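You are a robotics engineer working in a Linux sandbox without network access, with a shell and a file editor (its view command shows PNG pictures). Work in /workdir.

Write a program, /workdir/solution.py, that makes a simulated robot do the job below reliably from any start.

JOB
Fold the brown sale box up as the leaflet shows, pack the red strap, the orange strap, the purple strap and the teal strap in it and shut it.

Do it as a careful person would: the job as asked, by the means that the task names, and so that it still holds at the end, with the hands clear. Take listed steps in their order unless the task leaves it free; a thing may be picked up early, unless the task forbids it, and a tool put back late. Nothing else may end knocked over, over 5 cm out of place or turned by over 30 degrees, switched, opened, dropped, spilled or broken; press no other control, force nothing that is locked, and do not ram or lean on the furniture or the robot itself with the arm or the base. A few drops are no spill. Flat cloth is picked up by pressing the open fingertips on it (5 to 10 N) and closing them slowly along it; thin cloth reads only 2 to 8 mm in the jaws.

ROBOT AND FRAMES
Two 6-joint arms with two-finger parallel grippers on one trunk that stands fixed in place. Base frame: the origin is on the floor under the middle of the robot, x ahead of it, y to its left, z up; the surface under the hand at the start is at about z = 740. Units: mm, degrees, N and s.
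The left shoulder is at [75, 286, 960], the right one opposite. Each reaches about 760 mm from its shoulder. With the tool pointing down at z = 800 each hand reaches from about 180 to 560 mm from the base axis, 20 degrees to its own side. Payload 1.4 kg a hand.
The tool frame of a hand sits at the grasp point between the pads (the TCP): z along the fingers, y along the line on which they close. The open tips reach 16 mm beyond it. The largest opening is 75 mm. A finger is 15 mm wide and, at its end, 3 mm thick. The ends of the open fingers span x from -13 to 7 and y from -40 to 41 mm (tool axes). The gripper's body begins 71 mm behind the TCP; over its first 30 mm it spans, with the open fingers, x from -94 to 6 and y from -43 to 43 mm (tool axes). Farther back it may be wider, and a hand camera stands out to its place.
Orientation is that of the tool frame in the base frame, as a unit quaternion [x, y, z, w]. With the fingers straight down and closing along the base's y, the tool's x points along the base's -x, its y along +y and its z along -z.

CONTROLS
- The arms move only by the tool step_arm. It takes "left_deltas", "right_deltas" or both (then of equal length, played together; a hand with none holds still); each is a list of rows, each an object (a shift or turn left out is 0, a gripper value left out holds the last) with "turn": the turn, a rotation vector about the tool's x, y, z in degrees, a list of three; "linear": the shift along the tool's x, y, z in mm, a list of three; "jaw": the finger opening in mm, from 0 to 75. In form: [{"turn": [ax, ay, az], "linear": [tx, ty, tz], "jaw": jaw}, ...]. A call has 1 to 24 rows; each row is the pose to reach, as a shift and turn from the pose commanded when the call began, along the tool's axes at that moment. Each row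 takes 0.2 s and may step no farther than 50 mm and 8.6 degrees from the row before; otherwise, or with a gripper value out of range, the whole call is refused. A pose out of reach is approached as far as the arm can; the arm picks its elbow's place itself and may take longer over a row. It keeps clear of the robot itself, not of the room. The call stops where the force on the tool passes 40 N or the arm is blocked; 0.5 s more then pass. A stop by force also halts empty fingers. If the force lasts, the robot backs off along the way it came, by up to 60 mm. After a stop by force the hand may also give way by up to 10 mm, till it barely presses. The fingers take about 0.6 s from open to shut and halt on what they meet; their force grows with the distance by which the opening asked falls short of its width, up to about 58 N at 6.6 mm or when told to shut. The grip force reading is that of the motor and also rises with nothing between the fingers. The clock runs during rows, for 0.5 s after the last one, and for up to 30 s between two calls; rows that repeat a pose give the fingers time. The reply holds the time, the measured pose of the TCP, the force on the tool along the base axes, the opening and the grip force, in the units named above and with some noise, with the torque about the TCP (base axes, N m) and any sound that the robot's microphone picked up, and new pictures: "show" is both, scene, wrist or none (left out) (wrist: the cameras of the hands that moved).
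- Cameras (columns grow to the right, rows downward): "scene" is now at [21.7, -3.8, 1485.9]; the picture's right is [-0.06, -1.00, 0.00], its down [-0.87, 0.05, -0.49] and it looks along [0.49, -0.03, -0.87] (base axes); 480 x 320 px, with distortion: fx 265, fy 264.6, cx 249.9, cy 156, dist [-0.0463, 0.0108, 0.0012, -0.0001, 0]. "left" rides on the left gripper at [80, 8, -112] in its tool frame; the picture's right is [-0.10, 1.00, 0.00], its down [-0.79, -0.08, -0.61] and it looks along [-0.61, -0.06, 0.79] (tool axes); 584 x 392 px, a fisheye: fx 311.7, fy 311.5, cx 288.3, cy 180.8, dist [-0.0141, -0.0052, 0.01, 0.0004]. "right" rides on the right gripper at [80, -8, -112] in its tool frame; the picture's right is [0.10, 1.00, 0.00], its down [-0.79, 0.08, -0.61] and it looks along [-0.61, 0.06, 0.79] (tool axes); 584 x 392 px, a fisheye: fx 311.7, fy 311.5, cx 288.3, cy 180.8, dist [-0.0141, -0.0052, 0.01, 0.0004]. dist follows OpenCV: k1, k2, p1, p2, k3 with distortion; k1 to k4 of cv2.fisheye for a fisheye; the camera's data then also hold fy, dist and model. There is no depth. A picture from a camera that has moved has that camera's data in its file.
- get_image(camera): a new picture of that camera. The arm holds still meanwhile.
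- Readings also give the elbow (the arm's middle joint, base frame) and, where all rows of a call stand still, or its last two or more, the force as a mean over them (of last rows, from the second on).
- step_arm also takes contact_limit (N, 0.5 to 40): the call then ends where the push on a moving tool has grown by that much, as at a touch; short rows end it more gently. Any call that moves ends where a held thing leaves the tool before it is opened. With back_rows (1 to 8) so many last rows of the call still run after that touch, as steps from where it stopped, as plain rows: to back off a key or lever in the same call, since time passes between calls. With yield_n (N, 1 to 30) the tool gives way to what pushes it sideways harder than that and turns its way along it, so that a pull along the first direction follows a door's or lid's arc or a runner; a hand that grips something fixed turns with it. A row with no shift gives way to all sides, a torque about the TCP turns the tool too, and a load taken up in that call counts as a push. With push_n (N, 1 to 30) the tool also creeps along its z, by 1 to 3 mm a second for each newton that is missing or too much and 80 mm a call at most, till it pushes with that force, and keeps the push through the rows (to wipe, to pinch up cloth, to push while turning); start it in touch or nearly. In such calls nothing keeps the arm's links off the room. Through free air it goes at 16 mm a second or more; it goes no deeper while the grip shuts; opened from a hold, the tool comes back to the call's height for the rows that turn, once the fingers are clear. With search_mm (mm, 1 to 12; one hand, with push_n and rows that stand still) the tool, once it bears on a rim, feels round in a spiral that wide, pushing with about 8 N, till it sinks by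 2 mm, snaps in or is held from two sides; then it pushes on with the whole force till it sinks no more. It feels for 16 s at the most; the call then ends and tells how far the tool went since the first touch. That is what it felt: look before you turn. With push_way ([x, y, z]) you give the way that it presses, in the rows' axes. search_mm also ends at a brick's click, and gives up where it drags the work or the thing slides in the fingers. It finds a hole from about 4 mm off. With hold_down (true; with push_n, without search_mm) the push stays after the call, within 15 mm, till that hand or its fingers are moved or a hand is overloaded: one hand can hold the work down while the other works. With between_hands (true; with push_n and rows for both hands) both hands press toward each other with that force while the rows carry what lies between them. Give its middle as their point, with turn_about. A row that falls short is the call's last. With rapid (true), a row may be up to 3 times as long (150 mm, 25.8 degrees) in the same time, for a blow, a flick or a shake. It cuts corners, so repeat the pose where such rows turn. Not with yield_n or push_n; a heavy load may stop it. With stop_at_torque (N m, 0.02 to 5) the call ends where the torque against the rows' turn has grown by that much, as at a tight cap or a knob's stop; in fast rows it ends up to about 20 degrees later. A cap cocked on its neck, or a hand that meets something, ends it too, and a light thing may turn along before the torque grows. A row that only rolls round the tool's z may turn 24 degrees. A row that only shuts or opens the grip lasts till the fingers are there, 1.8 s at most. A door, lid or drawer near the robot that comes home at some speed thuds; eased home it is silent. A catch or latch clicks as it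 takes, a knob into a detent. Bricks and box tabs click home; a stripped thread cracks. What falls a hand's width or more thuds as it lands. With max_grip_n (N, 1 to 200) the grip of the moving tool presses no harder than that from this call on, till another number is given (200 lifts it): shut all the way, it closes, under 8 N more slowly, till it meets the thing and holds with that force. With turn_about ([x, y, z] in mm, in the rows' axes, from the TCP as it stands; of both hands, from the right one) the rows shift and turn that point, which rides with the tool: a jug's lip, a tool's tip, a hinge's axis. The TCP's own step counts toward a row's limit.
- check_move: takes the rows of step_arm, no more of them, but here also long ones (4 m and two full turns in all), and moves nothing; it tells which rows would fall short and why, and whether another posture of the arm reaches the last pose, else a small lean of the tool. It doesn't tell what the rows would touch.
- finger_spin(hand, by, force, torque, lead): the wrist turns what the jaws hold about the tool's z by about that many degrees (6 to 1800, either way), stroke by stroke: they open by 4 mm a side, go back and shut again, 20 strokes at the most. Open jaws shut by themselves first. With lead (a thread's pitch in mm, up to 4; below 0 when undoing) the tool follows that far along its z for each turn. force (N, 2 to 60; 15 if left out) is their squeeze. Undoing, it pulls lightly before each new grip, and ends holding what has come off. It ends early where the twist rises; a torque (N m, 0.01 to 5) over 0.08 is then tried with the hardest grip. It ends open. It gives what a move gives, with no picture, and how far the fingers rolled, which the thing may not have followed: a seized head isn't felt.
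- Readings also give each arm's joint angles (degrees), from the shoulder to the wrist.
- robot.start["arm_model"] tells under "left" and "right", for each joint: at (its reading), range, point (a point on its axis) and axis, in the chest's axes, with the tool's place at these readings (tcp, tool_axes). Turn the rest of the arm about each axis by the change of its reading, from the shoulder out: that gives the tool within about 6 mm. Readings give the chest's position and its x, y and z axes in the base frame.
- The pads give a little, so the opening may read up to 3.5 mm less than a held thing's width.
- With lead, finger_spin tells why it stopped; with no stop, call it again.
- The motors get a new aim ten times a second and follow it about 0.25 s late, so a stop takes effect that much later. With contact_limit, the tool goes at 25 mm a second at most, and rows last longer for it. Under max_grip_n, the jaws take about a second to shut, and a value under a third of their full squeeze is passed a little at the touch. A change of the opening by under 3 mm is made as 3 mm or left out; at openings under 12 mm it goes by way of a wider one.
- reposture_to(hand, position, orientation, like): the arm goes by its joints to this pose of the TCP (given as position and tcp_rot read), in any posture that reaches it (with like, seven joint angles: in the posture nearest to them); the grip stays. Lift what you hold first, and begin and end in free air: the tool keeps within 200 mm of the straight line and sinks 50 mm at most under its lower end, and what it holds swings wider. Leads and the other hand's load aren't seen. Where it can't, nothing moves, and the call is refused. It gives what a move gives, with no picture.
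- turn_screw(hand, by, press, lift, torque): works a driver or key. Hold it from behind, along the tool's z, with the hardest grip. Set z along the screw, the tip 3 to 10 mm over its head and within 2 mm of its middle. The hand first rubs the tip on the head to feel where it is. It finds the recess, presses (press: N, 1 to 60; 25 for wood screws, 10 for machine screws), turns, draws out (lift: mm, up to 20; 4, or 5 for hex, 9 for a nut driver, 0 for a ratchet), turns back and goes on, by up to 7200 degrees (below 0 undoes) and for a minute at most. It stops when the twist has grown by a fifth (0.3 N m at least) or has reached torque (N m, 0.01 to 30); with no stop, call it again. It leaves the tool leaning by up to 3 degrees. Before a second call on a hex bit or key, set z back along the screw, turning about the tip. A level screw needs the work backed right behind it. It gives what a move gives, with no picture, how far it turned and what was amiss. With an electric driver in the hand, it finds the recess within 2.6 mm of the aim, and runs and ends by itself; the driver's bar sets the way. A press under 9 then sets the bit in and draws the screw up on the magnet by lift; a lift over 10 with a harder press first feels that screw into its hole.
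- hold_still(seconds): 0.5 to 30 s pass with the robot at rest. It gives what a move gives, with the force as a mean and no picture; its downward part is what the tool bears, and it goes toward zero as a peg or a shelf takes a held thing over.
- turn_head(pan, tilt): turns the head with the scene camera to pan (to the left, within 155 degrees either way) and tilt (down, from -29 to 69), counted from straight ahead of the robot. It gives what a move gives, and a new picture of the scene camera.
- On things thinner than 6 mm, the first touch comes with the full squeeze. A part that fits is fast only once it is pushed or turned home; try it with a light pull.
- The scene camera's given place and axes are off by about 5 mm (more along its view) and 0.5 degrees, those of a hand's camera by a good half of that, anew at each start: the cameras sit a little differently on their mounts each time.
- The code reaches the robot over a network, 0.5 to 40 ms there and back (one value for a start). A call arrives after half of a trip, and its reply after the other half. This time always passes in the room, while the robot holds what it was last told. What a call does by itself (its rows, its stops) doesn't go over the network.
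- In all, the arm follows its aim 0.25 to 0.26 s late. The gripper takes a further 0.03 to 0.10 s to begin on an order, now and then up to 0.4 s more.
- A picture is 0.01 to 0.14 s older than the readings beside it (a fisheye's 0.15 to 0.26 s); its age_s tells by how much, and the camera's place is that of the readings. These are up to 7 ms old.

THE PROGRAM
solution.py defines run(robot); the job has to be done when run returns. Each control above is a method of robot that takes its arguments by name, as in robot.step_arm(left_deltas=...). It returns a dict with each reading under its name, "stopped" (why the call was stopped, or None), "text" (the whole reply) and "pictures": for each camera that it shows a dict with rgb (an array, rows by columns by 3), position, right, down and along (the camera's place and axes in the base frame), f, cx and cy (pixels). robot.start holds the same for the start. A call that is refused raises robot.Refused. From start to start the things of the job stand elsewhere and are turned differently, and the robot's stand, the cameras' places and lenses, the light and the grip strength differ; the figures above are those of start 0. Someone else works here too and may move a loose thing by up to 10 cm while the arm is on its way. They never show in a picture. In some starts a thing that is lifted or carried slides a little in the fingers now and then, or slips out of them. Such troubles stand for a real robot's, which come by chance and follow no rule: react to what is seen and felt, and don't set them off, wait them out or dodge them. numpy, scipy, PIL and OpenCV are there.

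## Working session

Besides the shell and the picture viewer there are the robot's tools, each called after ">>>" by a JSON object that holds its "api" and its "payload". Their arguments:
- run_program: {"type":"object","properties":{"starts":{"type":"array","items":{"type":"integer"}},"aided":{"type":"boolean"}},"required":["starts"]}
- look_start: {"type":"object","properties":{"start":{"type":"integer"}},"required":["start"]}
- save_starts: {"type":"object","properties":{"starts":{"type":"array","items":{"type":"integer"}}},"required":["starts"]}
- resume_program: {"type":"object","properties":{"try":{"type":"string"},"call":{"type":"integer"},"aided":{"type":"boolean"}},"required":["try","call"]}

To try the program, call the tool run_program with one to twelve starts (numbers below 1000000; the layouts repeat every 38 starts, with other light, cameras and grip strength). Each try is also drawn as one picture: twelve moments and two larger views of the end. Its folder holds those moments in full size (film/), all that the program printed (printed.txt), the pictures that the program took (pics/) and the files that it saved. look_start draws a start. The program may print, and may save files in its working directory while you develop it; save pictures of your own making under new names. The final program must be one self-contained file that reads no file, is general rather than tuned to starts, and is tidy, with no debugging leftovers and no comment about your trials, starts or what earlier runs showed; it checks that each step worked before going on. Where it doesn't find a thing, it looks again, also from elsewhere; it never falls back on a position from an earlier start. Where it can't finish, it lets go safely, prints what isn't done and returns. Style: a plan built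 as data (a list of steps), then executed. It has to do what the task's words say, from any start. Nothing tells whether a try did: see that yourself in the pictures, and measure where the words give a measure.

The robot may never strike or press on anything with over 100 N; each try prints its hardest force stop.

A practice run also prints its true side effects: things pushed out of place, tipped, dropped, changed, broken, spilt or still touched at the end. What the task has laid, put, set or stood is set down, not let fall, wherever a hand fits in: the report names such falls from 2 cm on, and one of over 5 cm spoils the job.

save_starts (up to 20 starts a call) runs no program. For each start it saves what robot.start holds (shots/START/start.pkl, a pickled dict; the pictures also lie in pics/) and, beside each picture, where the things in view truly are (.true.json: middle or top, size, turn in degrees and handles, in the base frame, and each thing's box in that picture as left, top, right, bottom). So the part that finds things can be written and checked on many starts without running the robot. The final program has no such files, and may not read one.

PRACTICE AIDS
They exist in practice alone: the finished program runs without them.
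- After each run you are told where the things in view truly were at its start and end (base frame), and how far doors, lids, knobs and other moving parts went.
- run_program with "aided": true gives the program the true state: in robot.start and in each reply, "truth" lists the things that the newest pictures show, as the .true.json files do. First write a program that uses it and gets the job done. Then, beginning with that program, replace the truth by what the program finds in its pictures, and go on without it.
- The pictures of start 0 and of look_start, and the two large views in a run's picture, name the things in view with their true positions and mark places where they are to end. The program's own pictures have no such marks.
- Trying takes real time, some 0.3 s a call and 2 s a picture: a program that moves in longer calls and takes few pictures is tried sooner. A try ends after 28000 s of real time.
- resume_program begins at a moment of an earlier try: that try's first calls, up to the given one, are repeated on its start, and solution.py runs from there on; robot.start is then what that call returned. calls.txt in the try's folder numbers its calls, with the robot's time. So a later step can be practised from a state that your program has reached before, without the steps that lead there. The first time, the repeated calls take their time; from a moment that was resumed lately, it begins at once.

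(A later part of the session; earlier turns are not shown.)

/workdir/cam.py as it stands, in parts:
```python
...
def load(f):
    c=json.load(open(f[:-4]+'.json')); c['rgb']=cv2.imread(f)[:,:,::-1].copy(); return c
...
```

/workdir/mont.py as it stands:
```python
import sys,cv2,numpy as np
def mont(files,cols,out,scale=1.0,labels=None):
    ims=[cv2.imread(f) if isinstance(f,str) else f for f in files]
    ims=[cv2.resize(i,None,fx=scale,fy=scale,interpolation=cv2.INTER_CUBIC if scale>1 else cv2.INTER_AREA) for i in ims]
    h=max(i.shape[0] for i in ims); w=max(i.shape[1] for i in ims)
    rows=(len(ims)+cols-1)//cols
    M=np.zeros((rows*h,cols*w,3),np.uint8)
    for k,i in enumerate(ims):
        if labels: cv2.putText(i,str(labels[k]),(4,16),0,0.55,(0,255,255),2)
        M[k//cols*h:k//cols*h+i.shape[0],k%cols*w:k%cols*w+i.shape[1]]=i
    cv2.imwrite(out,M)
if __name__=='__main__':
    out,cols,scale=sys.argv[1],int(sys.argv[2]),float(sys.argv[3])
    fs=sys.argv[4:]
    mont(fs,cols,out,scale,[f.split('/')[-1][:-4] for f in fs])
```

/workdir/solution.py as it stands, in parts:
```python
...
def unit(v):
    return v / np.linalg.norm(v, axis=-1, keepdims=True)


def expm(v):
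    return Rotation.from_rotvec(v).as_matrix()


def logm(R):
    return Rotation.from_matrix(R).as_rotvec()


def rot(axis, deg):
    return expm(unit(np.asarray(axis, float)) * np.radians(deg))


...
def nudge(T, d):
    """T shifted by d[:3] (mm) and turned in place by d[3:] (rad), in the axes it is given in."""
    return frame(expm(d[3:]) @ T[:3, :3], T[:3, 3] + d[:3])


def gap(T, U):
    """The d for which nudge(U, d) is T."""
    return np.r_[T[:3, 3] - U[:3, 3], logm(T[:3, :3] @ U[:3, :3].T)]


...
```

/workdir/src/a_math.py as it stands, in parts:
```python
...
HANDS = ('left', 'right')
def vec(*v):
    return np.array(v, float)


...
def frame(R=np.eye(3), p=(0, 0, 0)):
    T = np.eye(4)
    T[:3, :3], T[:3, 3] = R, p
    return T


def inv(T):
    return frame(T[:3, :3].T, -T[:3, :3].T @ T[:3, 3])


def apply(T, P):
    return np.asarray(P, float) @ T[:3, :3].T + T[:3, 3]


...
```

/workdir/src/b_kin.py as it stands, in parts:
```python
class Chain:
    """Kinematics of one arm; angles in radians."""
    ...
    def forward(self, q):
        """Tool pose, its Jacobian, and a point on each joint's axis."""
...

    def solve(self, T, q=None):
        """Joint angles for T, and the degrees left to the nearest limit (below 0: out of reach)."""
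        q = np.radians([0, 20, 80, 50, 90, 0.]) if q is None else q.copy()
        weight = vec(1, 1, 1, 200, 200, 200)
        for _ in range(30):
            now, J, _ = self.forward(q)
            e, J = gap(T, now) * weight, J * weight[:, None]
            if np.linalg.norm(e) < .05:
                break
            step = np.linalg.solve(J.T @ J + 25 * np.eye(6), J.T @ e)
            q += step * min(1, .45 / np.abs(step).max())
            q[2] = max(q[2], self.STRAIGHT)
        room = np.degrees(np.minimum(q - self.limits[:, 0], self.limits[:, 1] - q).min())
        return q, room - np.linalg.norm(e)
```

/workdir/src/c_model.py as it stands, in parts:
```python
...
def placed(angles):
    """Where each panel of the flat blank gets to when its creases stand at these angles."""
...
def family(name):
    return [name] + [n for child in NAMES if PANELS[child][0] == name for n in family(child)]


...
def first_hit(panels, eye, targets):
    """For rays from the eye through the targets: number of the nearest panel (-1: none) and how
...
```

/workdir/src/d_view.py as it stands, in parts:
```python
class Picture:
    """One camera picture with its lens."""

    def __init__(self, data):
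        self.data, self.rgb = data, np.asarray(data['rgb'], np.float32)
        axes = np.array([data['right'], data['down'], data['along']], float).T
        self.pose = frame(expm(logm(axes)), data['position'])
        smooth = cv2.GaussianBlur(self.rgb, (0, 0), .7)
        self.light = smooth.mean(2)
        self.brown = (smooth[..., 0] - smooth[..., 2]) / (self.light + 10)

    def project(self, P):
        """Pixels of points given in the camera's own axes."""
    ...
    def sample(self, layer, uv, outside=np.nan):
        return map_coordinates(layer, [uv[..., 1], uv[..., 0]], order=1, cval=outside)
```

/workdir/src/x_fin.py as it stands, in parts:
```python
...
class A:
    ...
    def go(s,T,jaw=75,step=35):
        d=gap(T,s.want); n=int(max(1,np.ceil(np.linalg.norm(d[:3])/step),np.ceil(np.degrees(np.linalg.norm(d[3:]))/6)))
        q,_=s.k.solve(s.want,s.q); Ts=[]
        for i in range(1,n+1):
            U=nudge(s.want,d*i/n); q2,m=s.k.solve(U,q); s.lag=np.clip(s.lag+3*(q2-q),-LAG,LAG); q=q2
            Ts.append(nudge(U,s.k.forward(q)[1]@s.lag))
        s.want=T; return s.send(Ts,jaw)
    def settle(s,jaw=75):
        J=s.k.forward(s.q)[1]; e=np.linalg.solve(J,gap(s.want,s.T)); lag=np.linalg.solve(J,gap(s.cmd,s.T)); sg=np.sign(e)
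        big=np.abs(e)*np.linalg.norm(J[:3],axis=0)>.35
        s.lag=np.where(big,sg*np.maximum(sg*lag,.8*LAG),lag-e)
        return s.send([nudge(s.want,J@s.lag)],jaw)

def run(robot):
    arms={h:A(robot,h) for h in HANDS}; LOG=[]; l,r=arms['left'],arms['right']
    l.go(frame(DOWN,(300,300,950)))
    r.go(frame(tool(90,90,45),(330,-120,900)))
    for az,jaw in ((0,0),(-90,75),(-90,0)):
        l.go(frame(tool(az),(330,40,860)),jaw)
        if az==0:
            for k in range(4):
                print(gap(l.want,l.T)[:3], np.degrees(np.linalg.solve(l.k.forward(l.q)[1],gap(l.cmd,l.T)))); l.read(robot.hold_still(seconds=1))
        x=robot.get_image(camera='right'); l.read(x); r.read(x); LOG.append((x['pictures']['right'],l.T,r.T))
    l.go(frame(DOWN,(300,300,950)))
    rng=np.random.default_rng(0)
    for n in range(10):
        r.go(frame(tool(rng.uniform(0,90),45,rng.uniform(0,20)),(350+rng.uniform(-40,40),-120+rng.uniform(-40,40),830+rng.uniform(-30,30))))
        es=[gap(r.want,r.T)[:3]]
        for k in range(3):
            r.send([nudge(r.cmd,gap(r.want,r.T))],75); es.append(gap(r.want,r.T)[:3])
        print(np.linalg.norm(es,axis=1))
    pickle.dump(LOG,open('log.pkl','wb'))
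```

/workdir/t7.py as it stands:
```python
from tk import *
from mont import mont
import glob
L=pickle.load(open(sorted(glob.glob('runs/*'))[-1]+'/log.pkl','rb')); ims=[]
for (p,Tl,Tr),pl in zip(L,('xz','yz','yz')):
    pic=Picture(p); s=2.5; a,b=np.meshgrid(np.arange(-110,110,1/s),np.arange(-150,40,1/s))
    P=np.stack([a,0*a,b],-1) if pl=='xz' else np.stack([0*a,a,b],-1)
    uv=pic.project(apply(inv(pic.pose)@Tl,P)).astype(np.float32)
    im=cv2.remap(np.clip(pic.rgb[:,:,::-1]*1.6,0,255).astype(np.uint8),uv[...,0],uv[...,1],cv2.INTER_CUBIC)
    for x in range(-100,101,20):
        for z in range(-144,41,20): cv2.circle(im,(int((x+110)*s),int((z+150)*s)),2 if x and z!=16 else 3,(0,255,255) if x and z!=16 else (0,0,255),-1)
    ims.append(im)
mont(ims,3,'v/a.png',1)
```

View /workdir/v/a.png

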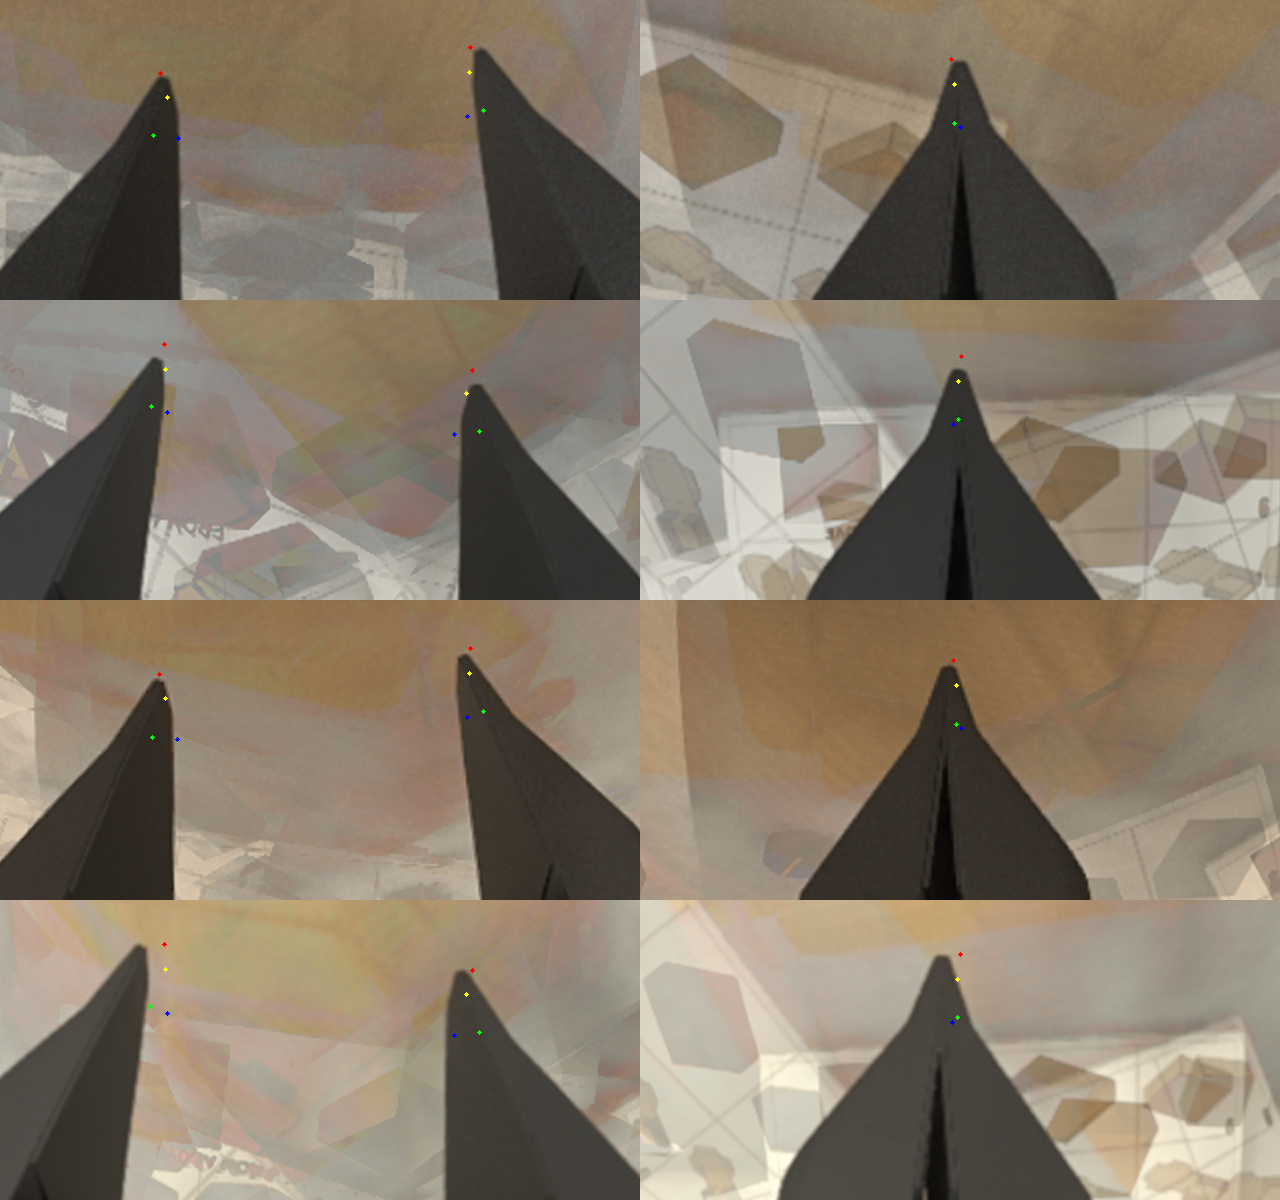

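```bash
cd /workdir; sed -i "s/; l.read(x); r.read(x)//; s/s.want=T; return s.send(Ts,jaw)/s.want=T; return s.send(Ts+Ts[-1:]*3,jaw)/; s/r.send(\[nudge(r.cmd,gap(r.want,r.T))\],75)/r.send([nudge(r.cmd,gap(r.want,r.T))]*3,75) if n%2 else r.settle()/; s/return s.send(\[nudge(s.want,J@s.lag)\],jaw)/return s.send([nudge(s.want,J@s.lag)]*3,jaw)/; s/range(10)/range(20)/" src/x_fin.py; cat src/a_math.py src/b_kin.py src/x_fin.py > solution.py
```

```text
(no output)
```

>>> {"api": "run_program", "payload": {"starts": [4], "aided": true}}

```text
start 4: the program ran to its end; ended at 135 s after 93 calls; force stops 0; side effects: none; picture: runs/022_start4/film.png
truly, at the start (base frame, mm): brown sale box middle [377.0, -51.0, 741.0], turned -4.0 degrees; red strap middle [252.0, 300.0, 750.0], turned 112.0 degrees; brown sale box inside top [377.0, -49.0, 743.0], turned -4.0 degrees; orange strap middle [444.0, 344.0, 750.0], turned 3.0 degrees; purple strap middle [552.0, -445.0, 750.0], turned -88.0 degrees; teal strap middle [548.0, -303.0, 750.0], turned -80.0 degrees; brown sale box wall top middle [368.0, -190.0, 741.0], turned to -0.0 degrees (shut 90.0, open 0.0); brown sale box inner wall middle [366.0, -217.0, 741.0], turned to 0.0 degrees (shut 90.0, open 0.0); brown sale box front wall middle [370.0, -162.0, 741.0], turned to -0.0 degrees (shut 90.0, open 0.0); brown sale box left lid wing middle [296.0, 175.0, 741.0], turned to 0.0 degrees (shut 90.0, open 0.0); brown sale box left back ear middle [279.0, 66.0, 741.0], turned to 0.0 degrees (shut 90.0, open 0.0); brown sale box left front ear middle [264.0, -156.0, 741.0], turned to -0.0 degrees (shut 90.0, open 0.0); brown sale box lid middle [391.0, 166.0, 741.0], turned to 0.0 degrees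 (shut 90.0, open 0.0); brown sale box back wall middle [384.0, 60.0, 741.0], turned to -0.0 degrees (shut 90.0, open 0.0); brown sale box right front ear middle [475.0, -170.0, 741.0], turned to -0.0 degrees (shut 90.0, open 0.0); brown sale box left side middle [271.0, -44.0, 741.0], turned to 0.0 degrees (shut 90.0, open 0.0)
truly, at the end (base frame, mm): brown sale box middle [377.0, -51.0, 741.0], turned -4.0 degrees; red strap middle [252.0, 300.0, 750.0], turned 112.0 degrees; brown sale box inside top [377.0, -49.0, 743.0], turned -4.0 degrees; orange strap middle [444.0, 344.0, 750.0], turned 3.0 degrees; purple strap middle [552.0, -445.0, 750.0], turned -88.0 degrees; teal strap middle [548.0, -303.0, 750.0], turned -80.0 degrees; brown sale box front wall middle [370.0, -162.0, 741.0], turned to -0.0 degrees (shut 90.0, open 0.0); brown sale box right side middle [483.0, -58.0, 741.0], turned to 0.0 degrees (shut 90.0, open 0.0); brown sale box wall top middle [368.0, -190.0, 741.0], turned to -0.0 degrees (shut 90.0, open 0.0); brown sale box right front ear middle [475.0, -170.0, 741.0], turned to -0.0 degrees (shut 90.0, open 0.0); brown sale box left side middle [271.0, -44.0, 741.0], turned to 0.0 degrees (shut 90.0, open 0.0); brown sale box inner wall middle [366.0, -217.0, 741.0], turned to 0.0 degrees (shut 90.0, open 0.0); brown sale box left front ear middle [264.0, -156.0, 741.0], turned to -0.0 degrees (shut 90.0, open 0.0); brown sale box back wall middle [384.0, 60.0, 741.0], turned to -0.0 degrees (shut 90.0, open 0.0); brown sale box right back ear middle [490.0, 52.0, 741.0], turned to 0.0 degrees (shut 90.0, open 0.0); brown sale box left back ear middle [279.0, 66.0, 741.0], turned to 0.0 degrees (shut 90.0, open 0.0)
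truly, parts that move: brown sale box wall top turns from 90 (shut) to 0 (open) degrees: -0 at the start, -0 to -0 on the way, -0 at the end; brown sale box inner wall turns from 90 (shut) to 0 (open) degrees: 0 at the start, 0 to 0 on the way, 0 at the end; brown sale box front wall turns from 90 (shut) to 0 (open) degrees: -0 at the start, -0 to -0 on the way, -0 at the end; brown sale box left lid wing turns from 90 (shut) to 0 (open) degrees: 0 at the start, 0 to 0 on the way, 0 at the end; brown sale box left back ear turns from 90 (shut) to 0 (open) degrees: 0 at the start, 0 to 0 on the way, 0 at the end; brown sale box left front ear turns from 90 (shut) to 0 (open) degrees: -0 at the start, -0 to -0 on the way, -0 at the end; brown sale box lid turns from 90 (shut) to 0 (open) degrees: 0 at the start, 0 to 0 on the way, 0 at the end; brown sale box back wall turns from 90 (shut) to 0 (open) degrees: -0 at the start, -0 to -0 on the way, -0 at the end
[ 1.5 -1.4  1.4] [ 0.17  0.89 -1.05  0.65  0.31  0.07]
[ 1.5 -1.3  1.4] [ 0.16  0.88 -1.03  0.64  0.31  0.06]
[ 1.4 -1.2  1.3] [ 0.15  0.86 -0.97  0.61  0.31  0.06]
[ 1.4 -1.1  1.3] [ 0.14  0.84 -0.95  0.6   0.31  0.05]
[1.34 1.49 1.6  0.3 ]
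[1.42 1.15 1.37 1.35]
[1.01 0.77 0.62 1.34]
[1.36 0.53 0.53 0.41]
[1.08 0.96 1.27 1.67]
[1.51 0.66 0.66 0.87]
[0.66 0.74 0.93 0.61]
[0.5  0.49 0.41 0.41]
[1.6  0.47 0.47 0.73]
[2.03 2.19 2.04 1.88]
[1.44 4.67 2.23 2.36]
[4.78 1.23 1.08 0.69]
[0.63 0.35 0.35 1.25]
[1.22 1.06 1.38 1.21]
[1.45 0.98 0.85 1.04]
[0.96 0.46 0.47 0.25]
[1.31 0.27 1.14 0.97]
[1.03 0.82 0.71 1.05]
[1.15 2.35 0.94 0.39]
[2.09 1.2  0.85 0.93]
```

```bash
cd /workdir; python3 t7.py
```

```text
(no output)
```

View /workdir/v/a.png

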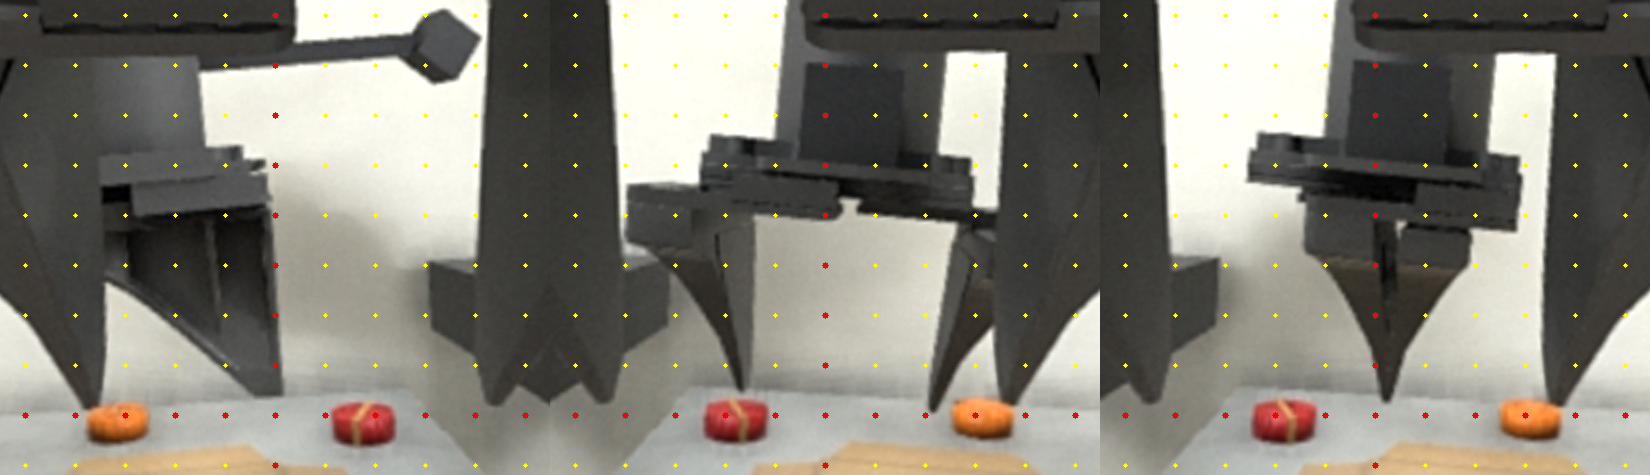

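```bash
cd /workdir; cat >> src/d_view.py <<'E'
    def finger_end(self, guess):
        """Pixel of the dark fingertip that stands out upward near the guess, or None."""
        u, v = np.round(guess).astype(int)
        patch = self.rgb[v - 22:v + 34, u - 30:u + 31].mean(2)
        dark, clear = np.percentile(patch[-8:], 10), np.median(patch[:8])
        if clear < 1.5 * dark:
            return None
        _, labels = cv2.connectedComponents((patch < .65 * dark + .35 * clear).astype(np.uint8))
        finger = labels == labels[-3, patch[-3].argmin()]
        top = np.flatnonzero(finger.any(1))[0]
        if not 4 < top < 44:
            return None
        middle = int(np.flatnonzero(finger[top + 2]).mean())
        if not 8 < middle < 52:
            return None
        end = patch[top - 4:top + 7, middle - 8:middle + 9]
        dark, clear = np.sort(end[-2:].ravel())[:4].mean(), np.median(end[:2])
        cover = np.clip(1.4 * (clear - end) / (clear - dark) - .2, 0, 1)
        row = np.interp(3, np.maximum.accumulate(cover.sum(1)), np.arange(11))
        band = cover[int(row) + 1:int(row) + 4].sum(0)
        if not 9 < band.sum() < 27:
            return None
        return vec(u - 38 + middle + band @ np.arange(17) / band.sum(), v - 26 + top + row)

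E
cat > t8.py <<'E'
from tk import *
from scipy.optimize import least_squares
out={h:[] for h in HANDS}
def est(pic,T,w):
    M=inv(pic.pose)@T; r=[]
    for s in (-1,1):
        g=pic.project(apply(M,(6,s*(w/2+1.5),15))); u=pic.finger_end(g)
        if u is None: return None
        r+=list(least_squares(lambda x:pic.project(apply(M,(x[0],x[1],15)))-u,[6,s*39]).x)
    return [(r[0]+r[2])/2,(r[1]+r[3])/2,r[3]-r[1]-w,r[2]-r[0]]
for s in range(38):
    st=pickle.load(open(f'shots/{s}/start.pkl','rb'))
    for h in HANDS:
        T=frame(Rotation.from_quat(st[h+'_tcp_rot']).as_matrix(),st[h+'_position'])
        r=est(Picture(st['pictures'][h]),T,st[h+'_grip_width'])
        if r: out[h].append(r)
for h in HANDS: a=np.array(out[h]); print(h,len(a),a.mean(0),np.median(a,0),a.std(0))
print(st['left_joint angles'],st['left_tcp_rot'],st['left_position'],st['left_grip_width'])
for run,(st,L) in pickle.load(open('v/cal.pkl','rb')).items():
    for h in HANDS:
        a=[est(Picture(e['pic']),e['T'],75) for e in L if e['h']==h and e['jaw']==75]; a=np.array([x for x in a if x]); print(run,h,len(a),np.median(a,0),a.std(0))
E
python3 t8.py
```

```text
left 37 [6.69 0.01 3.14 0.14] [6.76 0.12 3.06 0.13] [2.14 1.96 1.73 0.28]
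right 34 [ 5.87 -0.7   3.63 -0.04] [ 6.02 -0.84  3.65  0.  ] [1.85 1.91 1.34 0.38]
[43.2, 15.0, 0.0, 84.8, 79.5, 90.3, 42.9] [0.003, 1.0, -0.002, 0.006] [266.4, 66.2, 991.4] 75.1
020_start4 left 15 [6.59 1.35 1.81 0.23] [0.58 0.3  0.21 0.13]
020_start4 right 15 [ 3.56 -0.41  3.57  0.05] [0.33 1.08 1.85 0.12]
020_start13 left 13 [ 5.25 -1.07 -1.27 -0.15] [1.01 1.   1.38 1.51]
020_start13 right 14 [ 6.98 -4.38  2.81  0.36] [0.23 0.31 0.66 0.19]
```

```bash
cd /workdir; cat > src/e_world.py <<'E'

class World:
    """What is known of the box and of the robot's own errors, as one Kalman filter."""
    BOX, SCENE = slice(0, 3), slice(27, 33)
    OFFSET = {'left': slice(3, 9), 'right': slice(9, 15)}
    REST = {'left': slice(15, 21), 'right': slice(21, 27)}
    CREASE = {name: 32 + k for k, name in enumerate(NAMES) if k}
    REST_SPREAD = vec(1.2, 1.2, 1.2, .004, .004, .004)
    TABLE = 740.

    def __init__(self, start):
        self.chain = {hand: Chain(start, hand) for hand in HANDS}
        self.mount = {hand: np.zeros(6) for hand in HANDS}
        self.seen_at = {hand: np.zeros(6) for hand in HANDS}
        self.x = np.zeros(32 + len(NAMES))
        offsets = np.radians([1, 1, 1.5, 2.5, 2, 2])
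        self.P = np.diag(np.r_[30, 30, .1, offsets, offsets, self.REST_SPREAD, self.REST_SPREAD,
                               5, 5, 8, .01, .01, .01, [.003] * (len(NAMES) - 1)] ** 2)

    def box(self, x=None):
        x = self.x if x is None else x
        return frame(expm(Z * x[2]), (x[0], x[1], self.TABLE))

    def angles(self, x=None):
        x = self.x if x is None else x
        return {name: np.degrees(x[i]) for name, i in self.CREASE.items()}

    def tool(self, hand, q, x=None):
        """True pose of the tool at joint readings q."""
        x = self.x if x is None else x
        return nudge(self.chain[hand].forward(q + x[self.OFFSET[hand]])[0], x[self.REST[hand]])

    def joints(self, hand, T, q=None):
        """Joint readings that truly put the tool at T, and the room left to the limits."""
        offset = self.x[self.OFFSET[hand]]
        q, room = self.chain[hand].solve(nudge(T, -self.x[self.REST[hand]]), None if q is None else q + offset, offset)
        return q - offset, room

    def loosen(self, shift=3., turn=1.5):
        self.P[self.BOX, self.BOX] += np.diag(vec(shift, shift, np.radians(turn)) ** 2)

    def expect(self, name, angle, spread):
        i = self.CREASE[name]
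        self.P[i], self.P[:, i] = 0, 0
        self.x[i], self.P[i, i] = np.radians(angle), np.radians(spread) ** 2

    def camera(self, view, x=None):
        """True pose of a view's camera, the point about which its errors turn it, and how it
        moves with the filter's state."""
        x = self.x if x is None else x
        follows = np.zeros((6, len(x)))
        if view.hand is None:
            follows[:, self.SCENE] = np.eye(6)
            pose = nudge(view.pose, x[self.SCENE])
            return pose, pose[:3, 3], follows
        follows[:, self.OFFSET[view.hand]] = self.chain[view.hand].forward(view.q + x[self.OFFSET[view.hand]])[1]
        follows[:, self.REST[view.hand]] = np.eye(6)
        T = self.tool(view.hand, view.q, x)
        return T @ nudge(view.on_tool, self.mount[view.hand]), T[:3, 3], follows

    def calibrate_mount(self, views):
        """Places a hand's camera on its tool by where the open fingertips show in its pictures."""
        ends = [vec(6.3, side * (views[0].jaw / 2 + 1.7), 15) for side in (-1, 1)]
        pixels = lambda d: views[0].project(apply(inv(nudge(views[0].on_tool, np.r_[d, 0, 0, 0])), ends))
        found = [[p for p in (view.finger_end(guess) for view in views) if p is not None] for guess in pixels([0] * 3)]
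        if all(found):
            found, d = np.array([np.median(f, 0) for f in found]), np.zeros(3)
            for _ in range(3):
                J = np.array([(pixels(d + step) - pixels(d)).ravel() for step in np.eye(3)]).T
                d += np.linalg.solve(J.T @ J + .02 * np.eye(3), J.T @ (found - pixels(d)).ravel() - .02 * d)
            self.mount[views[0].hand][:3] = d

    def rim(self, view, x):
        """The marks on the box's outline against the background: places, outward ways, numbers."""
        box, panels = self.box(x), placed(self.angles(x))
        eye = apply(inv(box), self.camera(view, x)[0][:3, 3])
        T = np.array([panels[name] for name in NAMES])[MARK_PANEL]
        P = np.einsum('nij,nj->ni', T[:, :3, :3], MARKS) + T[:, :3, 3]
        out, up = np.einsum('nij,nj->ni', T[:, :3, :3], MARK_OUT), T[:, :3, 2]
        across = unit(np.cross(np.cross(up, out), P - eye))
        across *= np.sign((across * out).sum(1))[:, None]
        P += up * (CARD / 2 * np.sign((across * up).sum(1)))[:, None]
        step = across * np.linalg.norm(P - eye, axis=1)[:, None]
        free = (first_hit(panels, eye, np.r_[P + .004 * step, P + .02 * step])[0] < 0).reshape(2, -1).all(0)
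        return apply(box, P[free]), across[free] @ box[:3, :3].T, np.flatnonzero(free)

    def slopes(self, view, x, P, marks, normals):
        """How the marks move along their normals in the picture with the filter's state."""
        camera, centre, follows = self.camera(view, x)
        pixels = lambda P: (view.project(apply(inv(camera), P)) * normals).sum(1)
        now = pixels(P)
        g = np.array([(pixels(P + .1 * axis) - now) / .1 for axis in np.eye(3)]).T
        box, panels = self.box(x), placed(self.angles(x))
        J = -np.c_[g, np.cross(P - centre, g)] @ follows
        J[:, :2], J[:, 2] = g[:, :2], np.cross(P - box[:3, 3], g)[:, 2]
        for name, i in self.CREASE.items():
            _, crease, way, _ = PANELS[name]
            T = box @ panels[name]
            moves = np.isin(MARK_PANEL[marks], [NAMES.index(n) for n in family(name)])
            J[:, i] = moves * (np.cross(P - apply(T, (*crease, CARD / 2)), g) @ T[:3, :3] @ np.cross(way, Z))
        return now, J

    def age(self, view):
        """The part of an arm's error that the joint offsets leave over fades as the arm moves."""
        if view.hand:
            keep, i = np.exp(-np.linalg.norm(view.q - self.seen_at[view.hand]) / .5), self.REST[view.hand]
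            self.x[i] *= keep
            self.P[i] *= keep
            self.P[:, i] *= keep
            self.P[i, i] += (1 - keep ** 2) * np.diag(self.REST_SPREAD ** 2)
            self.seen_at[view.hand] = view.q

    def fit(self, view, x):
        """Best state for this view, searched from x; its covariance; the marks that agree."""
        known, spread = np.linalg.inv(self.P), self.P
        for most in (36, 24, 14, 8, 5, 3, 3):
            P, across, marks = self.rim(view, x)
            to_camera = inv(self.camera(view, x)[0])
            pixels = view.project(apply(to_camera, P))
            normals = unit(view.project(apply(to_camera, P + across)) - pixels)
            now, J = self.slopes(view, x, P, marks, normals)
            reach = np.clip(2 + 3 * np.sqrt(np.einsum('ij,jk,ik->i', J, self.P, J)), 3, most)
            miss, found, open_view = view.card_edges(pixels, normals, reach)
            J, miss, reach, step = J[found], miss[found], reach[found], np.zeros(len(x))
            for tight in (1.5, 2.5, 4, 5):
                weight = 1 / (1 + ((miss - J @ step) / np.maximum(.8, reach / tight)) ** 2) / np.maximum(1, reach / 4) ** 2
                spread = np.linalg.inv(known + J.T @ (J * weight[:, None]))
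                step = spread @ (J.T @ (weight * miss) - known @ (x - self.x))
            x = x + step
        good = np.abs(miss - J @ step) < 1.5
        return x, spread, marks[found][good], marks[open_view]

    def update(self, view):
        """Takes a view in; returns the share of the box's outline that showed where it should."""
        self.age(view)
        x, spread, good, tried = self.fit(view, self.x)
        share = len(good) / max(len(tried), 30)
        if share > .5:
            self.x, self.P = x, (spread + spread.T) / 2
        return share

E
python3 - <<'E'
s=open('src/b_kin.py').read()
s=s.replace("def solve(self, T, q=None):","def solve(self, T, q=None, offset=np.zeros(6)):").replace("q[2] = max(q[2], self.STRAIGHT)","q[2] = max(q[2], self.STRAIGHT + offset[2])").replace("np.minimum(q - self.limits[:, 0], self.limits[:, 1] - q)","np.minimum(q - offset - self.limits[:, 0], self.limits[:, 1] - q + offset)")
open('src/b_kin.py','w').write(s)
s=open('src/d_view.py').read()
s=s.replace('''    def __init__(self, data):
        self.data, self.rgb = data, np.asarray(data['rgb'], np.float32)
''','''    def __init__(self, data, hand=None):
        self.data, self.rgb, self.hand = data, np.asarray(data['rgb'], np.float32), hand and hand.name
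''').replace('''data['position'])
''','''data['position'])
        if hand:
            self.q, self.jaw, self.on_tool = hand.q, hand.width, inv(hand.reading) @ self.pose
''')
s+='''    def card_edges(self, pixels, normals, reach):
        """Looks along each normal for the step from card to background.  Returns how far off it
        lies, where one was found, and where neither the frame nor a gripper is in the way."""
        far = np.ceil(reach.max(initial=3))
        steps = np.arange(-far - 4, far + 4.1, .5)
        lines = pixels[:, None] + normals[:, None] * steps[:, None]
        brown, light = self.sample(self.brown, lines), self.sample(self.light, lines)
        drop = brown[:, 4:-12] - brown[:, 12:-4]
        usable = (light[:, 16:] > .5 * light[:, :-16]) & np.isfinite(drop) & (np.abs(steps[8:-8]) <= reach[:, None])
        drop = np.where(usable, drop, -1)
        rows, best = np.arange(len(pixels)), (drop - .002 * np.abs(steps[8:-8])).argmax(1)
        edge = brown[rows[:, None], best[:, None] + np.arange(17)]
        inside, outside = edge[:, :3].mean(1), edge[:, -3:].mean(1)
        part = np.clip((edge[:, 2:-2] - outside[:, None]) / (inside - outside + 1e-9)[:, None], 0, 1).sum(1)
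        miss = steps[best + 2] + .5 * (part - .5)
        found = (drop[rows, best] > .2) & (inside - outside > .2) & np.isfinite(miss)
        card = np.median(light[rows, best][found]) if found.any() else 100
        middle = len(steps) // 2
        return miss, found, found | (light[:, middle - 8:middle + 9].min(1) > .55 * card)

'''
open('src/d_view.py','w').write(s)
E
cat > src/f_hand.py <<'E'

class Trouble(Exception):
    """A step that did not work."""


class Aim:
    """Where a fingertip is to be and how the tool is to stand, the opening, and the force with
    which the tip is to press.  finger: -1 or 1 for the tip on that side of the tool's y, 0 for
    the point between the tips.  span: the opening that the jaws will truly have, if it differs."""

    def __init__(self, tip, R, jaw, finger=0, push=(0, 0, 0), span=None, speed=200):
        self.tip, self.R, self.jaw, self.push, self.speed = vec(*tip), R, jaw, vec(*push), speed
        self.point = vec(0, finger * (jaw if span is None else span) / 2, 16)

    def pose(self, within):
        return within @ frame(self.R, self.tip - self.R @ self.point)


class Hand:
    """Moves one arm to true poses: its joint offsets, friction and softness are made up for."""
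    LAG = np.radians([.2, .8, .6, .55, .48, .42])
    STIFF = vec(80, 80, 80, 10, 10, 10) * 1000

    def __init__(self, robot, world, name):
        self.robot, self.world, self.name, self.chain = robot, world, name, world.chain[name]
        self.read(robot.start)
        self.jaw = 75.
        self.restart()

    def read(self, reply):
        get = lambda key: reply[f'{self.name}_{key}']
        self.reading = frame(Rotation.from_quat(get('tcp_rot')).as_matrix(), get('position'))
        self.q = self.chain.solve(self.reading, np.radians(get('joint angles'))[Chain.JOINTS], np.full(6, -1.))[0]
        self.width, self.force = get('grip_width'), vec(*get('force'))

    def restart(self):
        self.goal, self.sent, self.lag = self.q, self.q, np.zeros(6)
        self.load, self.push = np.zeros(6), np.zeros(3)

    def pose(self):
        return self.world.tool(self.name, self.q)

    def rows(self, aims, within):
        """Joint commands and openings that lead through the aims."""
        rows = []
        for aim in aims:
            start, end = self.world.tool(self.name, self.goal), aim.pose(within)
            a, b, turn = apply(start, aim.point), apply(end, aim.point), gap(end, start)[3:]
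            first, change = self.push, within[:3, :3] @ aim.push - self.push
            count = int(np.ceil(max(1, 5 * np.linalg.norm(b - a) / aim.speed, np.linalg.norm(change) / 8,
                                    np.degrees(np.linalg.norm(turn)) / min(7, aim.speed / 10))))
            for part in np.arange(1, count + 1) / count:
                R = expm(turn * part) @ start[:3, :3]
                q, room = self.world.joints(self.name, frame(R, a + (b - a) * part - R @ aim.point), self.goal)
                if room < -8:
                    self.goal, self.push = self.sent - self.lag - self.load, first
                    raise Trouble(f'the {self.name} hand does not reach that far')
                self.push = first + change * part
                load = self.chain.forward(q)[1].T @ np.r_[self.push, np.cross(R @ aim.point, self.push)] / self.STIFF
                self.lag = np.clip(self.lag + 3 * (q + load - self.goal - self.load), -self.LAG, self.LAG)
                self.goal, self.load, self.jaw = q, load, aim.jaw
                rows.append((q + load + self.lag, self.jaw))
        return rows

    def go(self, *aims, within=None, rest=3, **options):
        rows = self.rows(aims, self.world.box() if within is None else within)
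        return play({self: rows + rows[-1:] * rest}, **options)

    def settle(self, good=1., tries=2):
        """Works off what friction has left of the way to the goal."""
        for _ in range(tries):
            J, short, lag = self.chain.forward(self.q)[1], self.goal - self.q, self.sent - self.q
            if np.linalg.norm(J[:3] @ short) < good:
                break
            way, matters = np.sign(short), np.abs(short) * np.linalg.norm(J[:3], axis=0) > .4
            self.lag = np.where(matters, way * np.maximum(way * lag, .8 * self.LAG), lag - short)
            play({self: [(self.goal + self.lag, self.jaw)] * 3})

    def view(self):
        return Picture(self.robot.get_image(camera=self.name)['pictures'][self.name], self)


def play(rows, **options):
    """Sends joint commands for one hand or both; returns why they were cut short, or None."""
    poses = {}
    for hand, commands in rows.items():
        poses[hand], last = [], hand.sent
        for q, jaw in commands:
            d = gap(hand.chain.forward(q)[0], hand.chain.forward(last)[0])
            count = int(max(np.linalg.norm(d[:3]) / 48, np.degrees(np.linalg.norm(d[3:])) / 8.3)) + 1
            poses[hand] += [(last + (q - last) * k / count, jaw) for k in range(1, count + 1)]
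            last = q
    length = max(map(len, poses.values()))
    for first in range(0, length, 24):
        deltas = {}
        for hand, commands in poses.items():
            part = (commands + commands[-1:] * length)[first:min(first + 24, length)]
            back = inv(hand.chain.forward(hand.sent)[0])
            steps = [(back @ hand.chain.forward(q)[0], jaw) for q, jaw in part]
            deltas[hand.name + '_deltas'] = [
                dict(linear=D[:3, 3].tolist(), turn=np.degrees(logm(D[:3, :3])).tolist(), jaw=float(jaw))
                for D, jaw in steps]
            hand.sent = part[-1][0]
        reply = hand.robot.step_arm(**deltas, **options)
        cut = reply['stopped'] or next((line for line in reply['text'].split('\n') if 'out of reach' in line), None)
        for hand in rows:
            hand.read(reply)
            if cut:
                hand.restart()
        if cut:
            return cut
    return None

E
cat > src/x_dev.py <<'E'

import pickle
np.set_printoptions(precision=1,suppress=True,linewidth=200)
TN={'left side':'side-','right side':'side+','left front ear':'front ear-','right front ear':'front ear+','left back ear':'back ear-','right back ear':'back ear+','front wall':'front','wall top':'top','inner wall':'inner','back wall':'back','lid':'lid','left lid wing':'wing-','right lid wing':'wing+','lid flap':'flap'}
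SH=dict(zip(TN.values(),'S- S+ FE- FE+ BE- BE+ F T I B L W- W+ FL'.split()))
class Spy:
    def __init__(s,robot):
        s.r=robot; s.start=robot.start; s.Refused=robot.Refused; s.ang={}; s.box=None; s.n=0; s.note(robot.start); s.shown={}; s.things={}
    def note(s,r):
        for t in r.get('truth',[]):
            n=t['name'][15:]
            if t['name']=='brown sale box': s.box=t
            elif n in TN and 'now' in t: s.ang[TN[n]]=t['now']
        for l in r.get('text','').split('\n'):
            if any(w in l for w in ('reach','sound','heard','click','thud','crack')): print('   !!',l[:170])
        if r.get('stopped'): print('   !! stop',r['stopped'])
    def __getattr__(s,k):
        def f(**kw):
            r=getattr(s.r,k)(**kw); s.n+=1; s.note(r); s.last=r; return r
        return f
    def news(s):
        o=' '.join('%s %.0f'%(SH[k],v) for k,v in s.ang.items() if abs(v-s.shown.get(k,0))>.9); s.shown.update({k:v for k,v in s.ang.items() if abs(v-s.shown.get(k,0))>.9})
        return o+(' tilt%d'%s.box['tilt'] if s.box['tilt'] else '')
class Dev:
    def __init__(s,robot,state=None):
        old=pickle.load(open(state,'rb')) if isinstance(state,str) else state
        if old: robot.start.update({k:v for k,v in old['start'].items() if k not in robot.start})
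        s.r=Spy(robot); s.w=World(robot.start); s.L,s.R=[Hand(s.r,s.w,h) for h in HANDS]; s.views=[]
        if old:
            s.w.__dict__.update(old['w']); s.r.n=old['n']; s.r.ang={**old['ang'],**s.r.ang}; s.r.box=s.r.box or old['box']
            for h in (s.L,s.R): h.__dict__.update(old[h.name])
        else: s.w.x[:3]=*s.r.box['centre'][:2],np.radians(s.r.box['yaw'])
    def mark(s,tag):
        st=dict(start={k:s.r.start[k] for k in ('arm_model','chest axes','chest position')},w={k:v for k,v in s.w.__dict__.items() if k!='chain'},n=s.r.n,ang=s.r.ang,box=s.r.box)
        for h in (s.L,s.R): st[h.name]={k:getattr(h,k) for k in ('goal','sent','lag','load','push','jaw')}
        pickle.dump(st,open('state_%s.pkl'%tag,'wb')); print('== mark',tag,'call',s.r.n)
    def truebox(s): b=s.r.box; return frame(rot(Z,b['yaw']),(*b['centre'][:2],740))
    def log(s,h,tag='',finger=0):
        B=s.truebox(); p=apply(inv(B)@h.pose(),(0,finger*h.width/2,16)); d=inv(s.w.box())@B
        print('%s %s tip %s F%s w%.0f | box%+.0f%+.0f%+.0f° %s'%(tag,h.name[0],p,(B[:3,:3].T@h.force).round(0),h.width,d[0,3],d[1,3],np.degrees(logm(d[:3,:3])[2]),s.r.news()))
    def look(s,h=None,v=None,quiet=False):
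        v=v or (h.view() if h else Picture(s.r.get_image(camera='scene')['pictures']['scene']))
        d=inv(s.w.box())@s.truebox()
        if np.linalg.norm(d[:2,3])>8 or abs(logm(d[:3,:3])[2])>.05: s.w.x[:3]=*s.r.box['centre'][:2],np.radians(s.r.box['yaw'])
        s.w.loosen()
        for k,a in s.r.ang.items(): s.w.expect(k,a,.5)
        sh=s.w.update(v); s.views.append((v.data,v.hand,s.w.camera(v)[0],s.w.box(),s.w.angles()))
        d=inv(s.w.box())@s.truebox()
        if not quiet or sh<.7: print('  look',v.hand,'%.2f'%sh,'box',s.w.x[:2],'%.1f'%np.degrees(s.w.x[2]),'err',d[:2,3],'%.1f'%np.degrees(logm(d[:3,:3])[2]),s.r.news())
    def park(s,h):
        sg=1 if h.name=='left' else -1
        p=apply(h.pose(),(0,0,16))
        if p[2]<860: h.go(Aim((p[0],p[1],870),h.pose()[:3,:3],h.jaw),within=np.eye(4),rest=0)
        h.go(Aim((270,sg*330,960),tool(-sg*20),75),within=np.eye(4),rest=0)
    def init(s):
        for h in (s.L,s.R): s.park(h)
        s.look(quiet=True); o=s.w.box()[:3,3]
        for h,sg in ((s.L,-1),(s.R,1)):
            vs=[]
            for p,R in (((-30,-sg*110,140),tool(0,0,0)),((-20,-sg*70,90),tool(sg*80,sg*60,15)),((0,-sg*90,90),tool(-sg*40,sg*30,20))):
                h.go(Aim(o+p,R,75),within=np.eye(4)); vs.append(h.view())
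            s.w.calibrate_mount(vs)
            for v in vs: s.look(v=v,quiet=True)
            print(h.name,'mount',s.w.mount[h.name][:3],'off',np.degrees(s.w.x[World.OFFSET[h.name]]))
            s.park(h)
    def done(s): pickle.dump(s.views,open('views.pkl','wb'))
E
cat > mk.sh <<'E'
#!/bin/bash
# mk.sh experiment.py [state.pkl]
cd /workdir
cat src/[a-f]_*.py src/x_dev.py > solution.py
if [ -n "$2" ]; then python3 - "$2" >> solution.py <<'P'
import sys,base64,zlib
print("import base64,zlib\nSTATE=pickle.loads(zlib.decompress(base64.b64decode(%r)))"%base64.b64encode(zlib.compress(open(sys.argv[1],'rb').read())))
P
else echo "STATE=None" >> solution.py; fi
cat src/x_ops.py $1 >> solution.py; python3 -m py_compile solution.py; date
E
chmod +x mk.sh; touch src/x_ops.py
cat > reach.py <<'E'
import glob
exec(''.join(open(f).read() for f in sorted(glob.glob('src/[a-f]_*.py'))))
import pickle
np.set_printoptions(precision=1,suppress=True,linewidth=200)
st=pickle.load(open('shots/4/start.pkl','rb')); W=World(st)
if __name__=='__main__':
  for az in (-70,0,90,150):
    for tilt in (-20,0,20,40):
        o=[]
        for z in (0,60,200):
            rs=[r for r in range(100,800,10) if W.joints('right',Aim((60+r,-300,740+z),tool(az,0,tilt),0).pose(np.eye(4)))[1]>2]
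            o.append((min(rs),max(rs)) if rs else None)
        print(az,tilt,o)
E
python3 reach.py
```

```text
-70 -20 [(100, 420), (100, 390), (110, 210)]
-70 0 [(100, 510), (100, 510), (100, 430)]
-70 20 [(180, 600), (120, 600), (100, 550)]
-70 40 [(260, 680), (250, 680), (120, 650)]
0 -20 [(100, 390), (100, 370), (100, 220)]
0 0 [(100, 490), (100, 480), (100, 400)]
0 20 [(160, 580), (100, 570), (100, 520)]
0 40 [(250, 660), (220, 660), (100, 620)]
90 -20 [(100, 430), (100, 410), None]
90 0 [(100, 530), (100, 520), (100, 440)]
90 20 [(200, 620), (140, 610), (100, 570)]
90 40 [(270, 690), (270, 690), (130, 660)]
150 -20 [None, None, None]
150 0 [None, None, None]
150 20 [None, None, (120, 120)]
150 40 [None, None, (160, 170)]
```

```bash
cd /workdir; cat > src/x_ops.py <<'E'

def pry(D,h,c,n,d,R0,steps,grip=10,press=20,th0=-3.5,hover=50,hold=0,tag=''):
    f=-int(np.sign(R0[:,1]@n)); Rt=lambda a:rot(np.cross(n,Z),a)@R0; p=c-d*n+CARD*Z; F=-press*Z
    h.go(Aim(p+hover*Z,Rt(th0),75,f)); D.look(h,quiet=True)
    h.go(Aim(p+6*Z,Rt(th0),75,f,speed=80)); h.settle()
    h.go(Aim(p,Rt(th0),75,f,speed=30),Aim(p,Rt(th0),75,f,F)); D.log(h,tag+' press',f)
    for st in steps:
        a,w=st if isinstance(st,tuple) else (st,None)
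        if w is None: h.go(Aim(p,Rt(a),0,f,F,span=h.width*.95,speed=60),max_grip_n=grip)
        else:
            w0=h.width; h.go(*[Aim(p,Rt(a),x,f,F,speed=60) for x in np.linspace(w0,w,int(abs(w-w0)/6)+2)[1:]],max_grip_n=25)
        D.log(h,'   %s'%(st,),f)
    if hold: h.read(D.r.hold_still(seconds=hold))
    h.go(*[Aim(p,Rt(a),x,f,F*.6) for x in np.linspace(h.width,75,4)[1:]],Aim(p+8*Z,Rt(a),75,f,speed=60),Aim(p+55*Z,Rt(a/2),75,f,speed=100)); D.log(h,'   rest',f)
E
cat > e.py <<'E'
def run(robot):
    D=Dev(robot); D.init(); D.mark('init'); h=D.R
    R0=tool(90,90,10); c=vec(SIDE,-20,0)
    pry(D,h,c,X,19,R0,[-3.5,10,20,30])
    pry(D,h,c,X,19,R0,[-2,10,20,30])
    pry(D,h,c,X,25,R0,[0,10,20,30],th0=0)
    D.mark('s1'); D.look(h); D.look(); D.done()
E
./mk.sh e.py
```

```text
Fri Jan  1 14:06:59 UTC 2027
```

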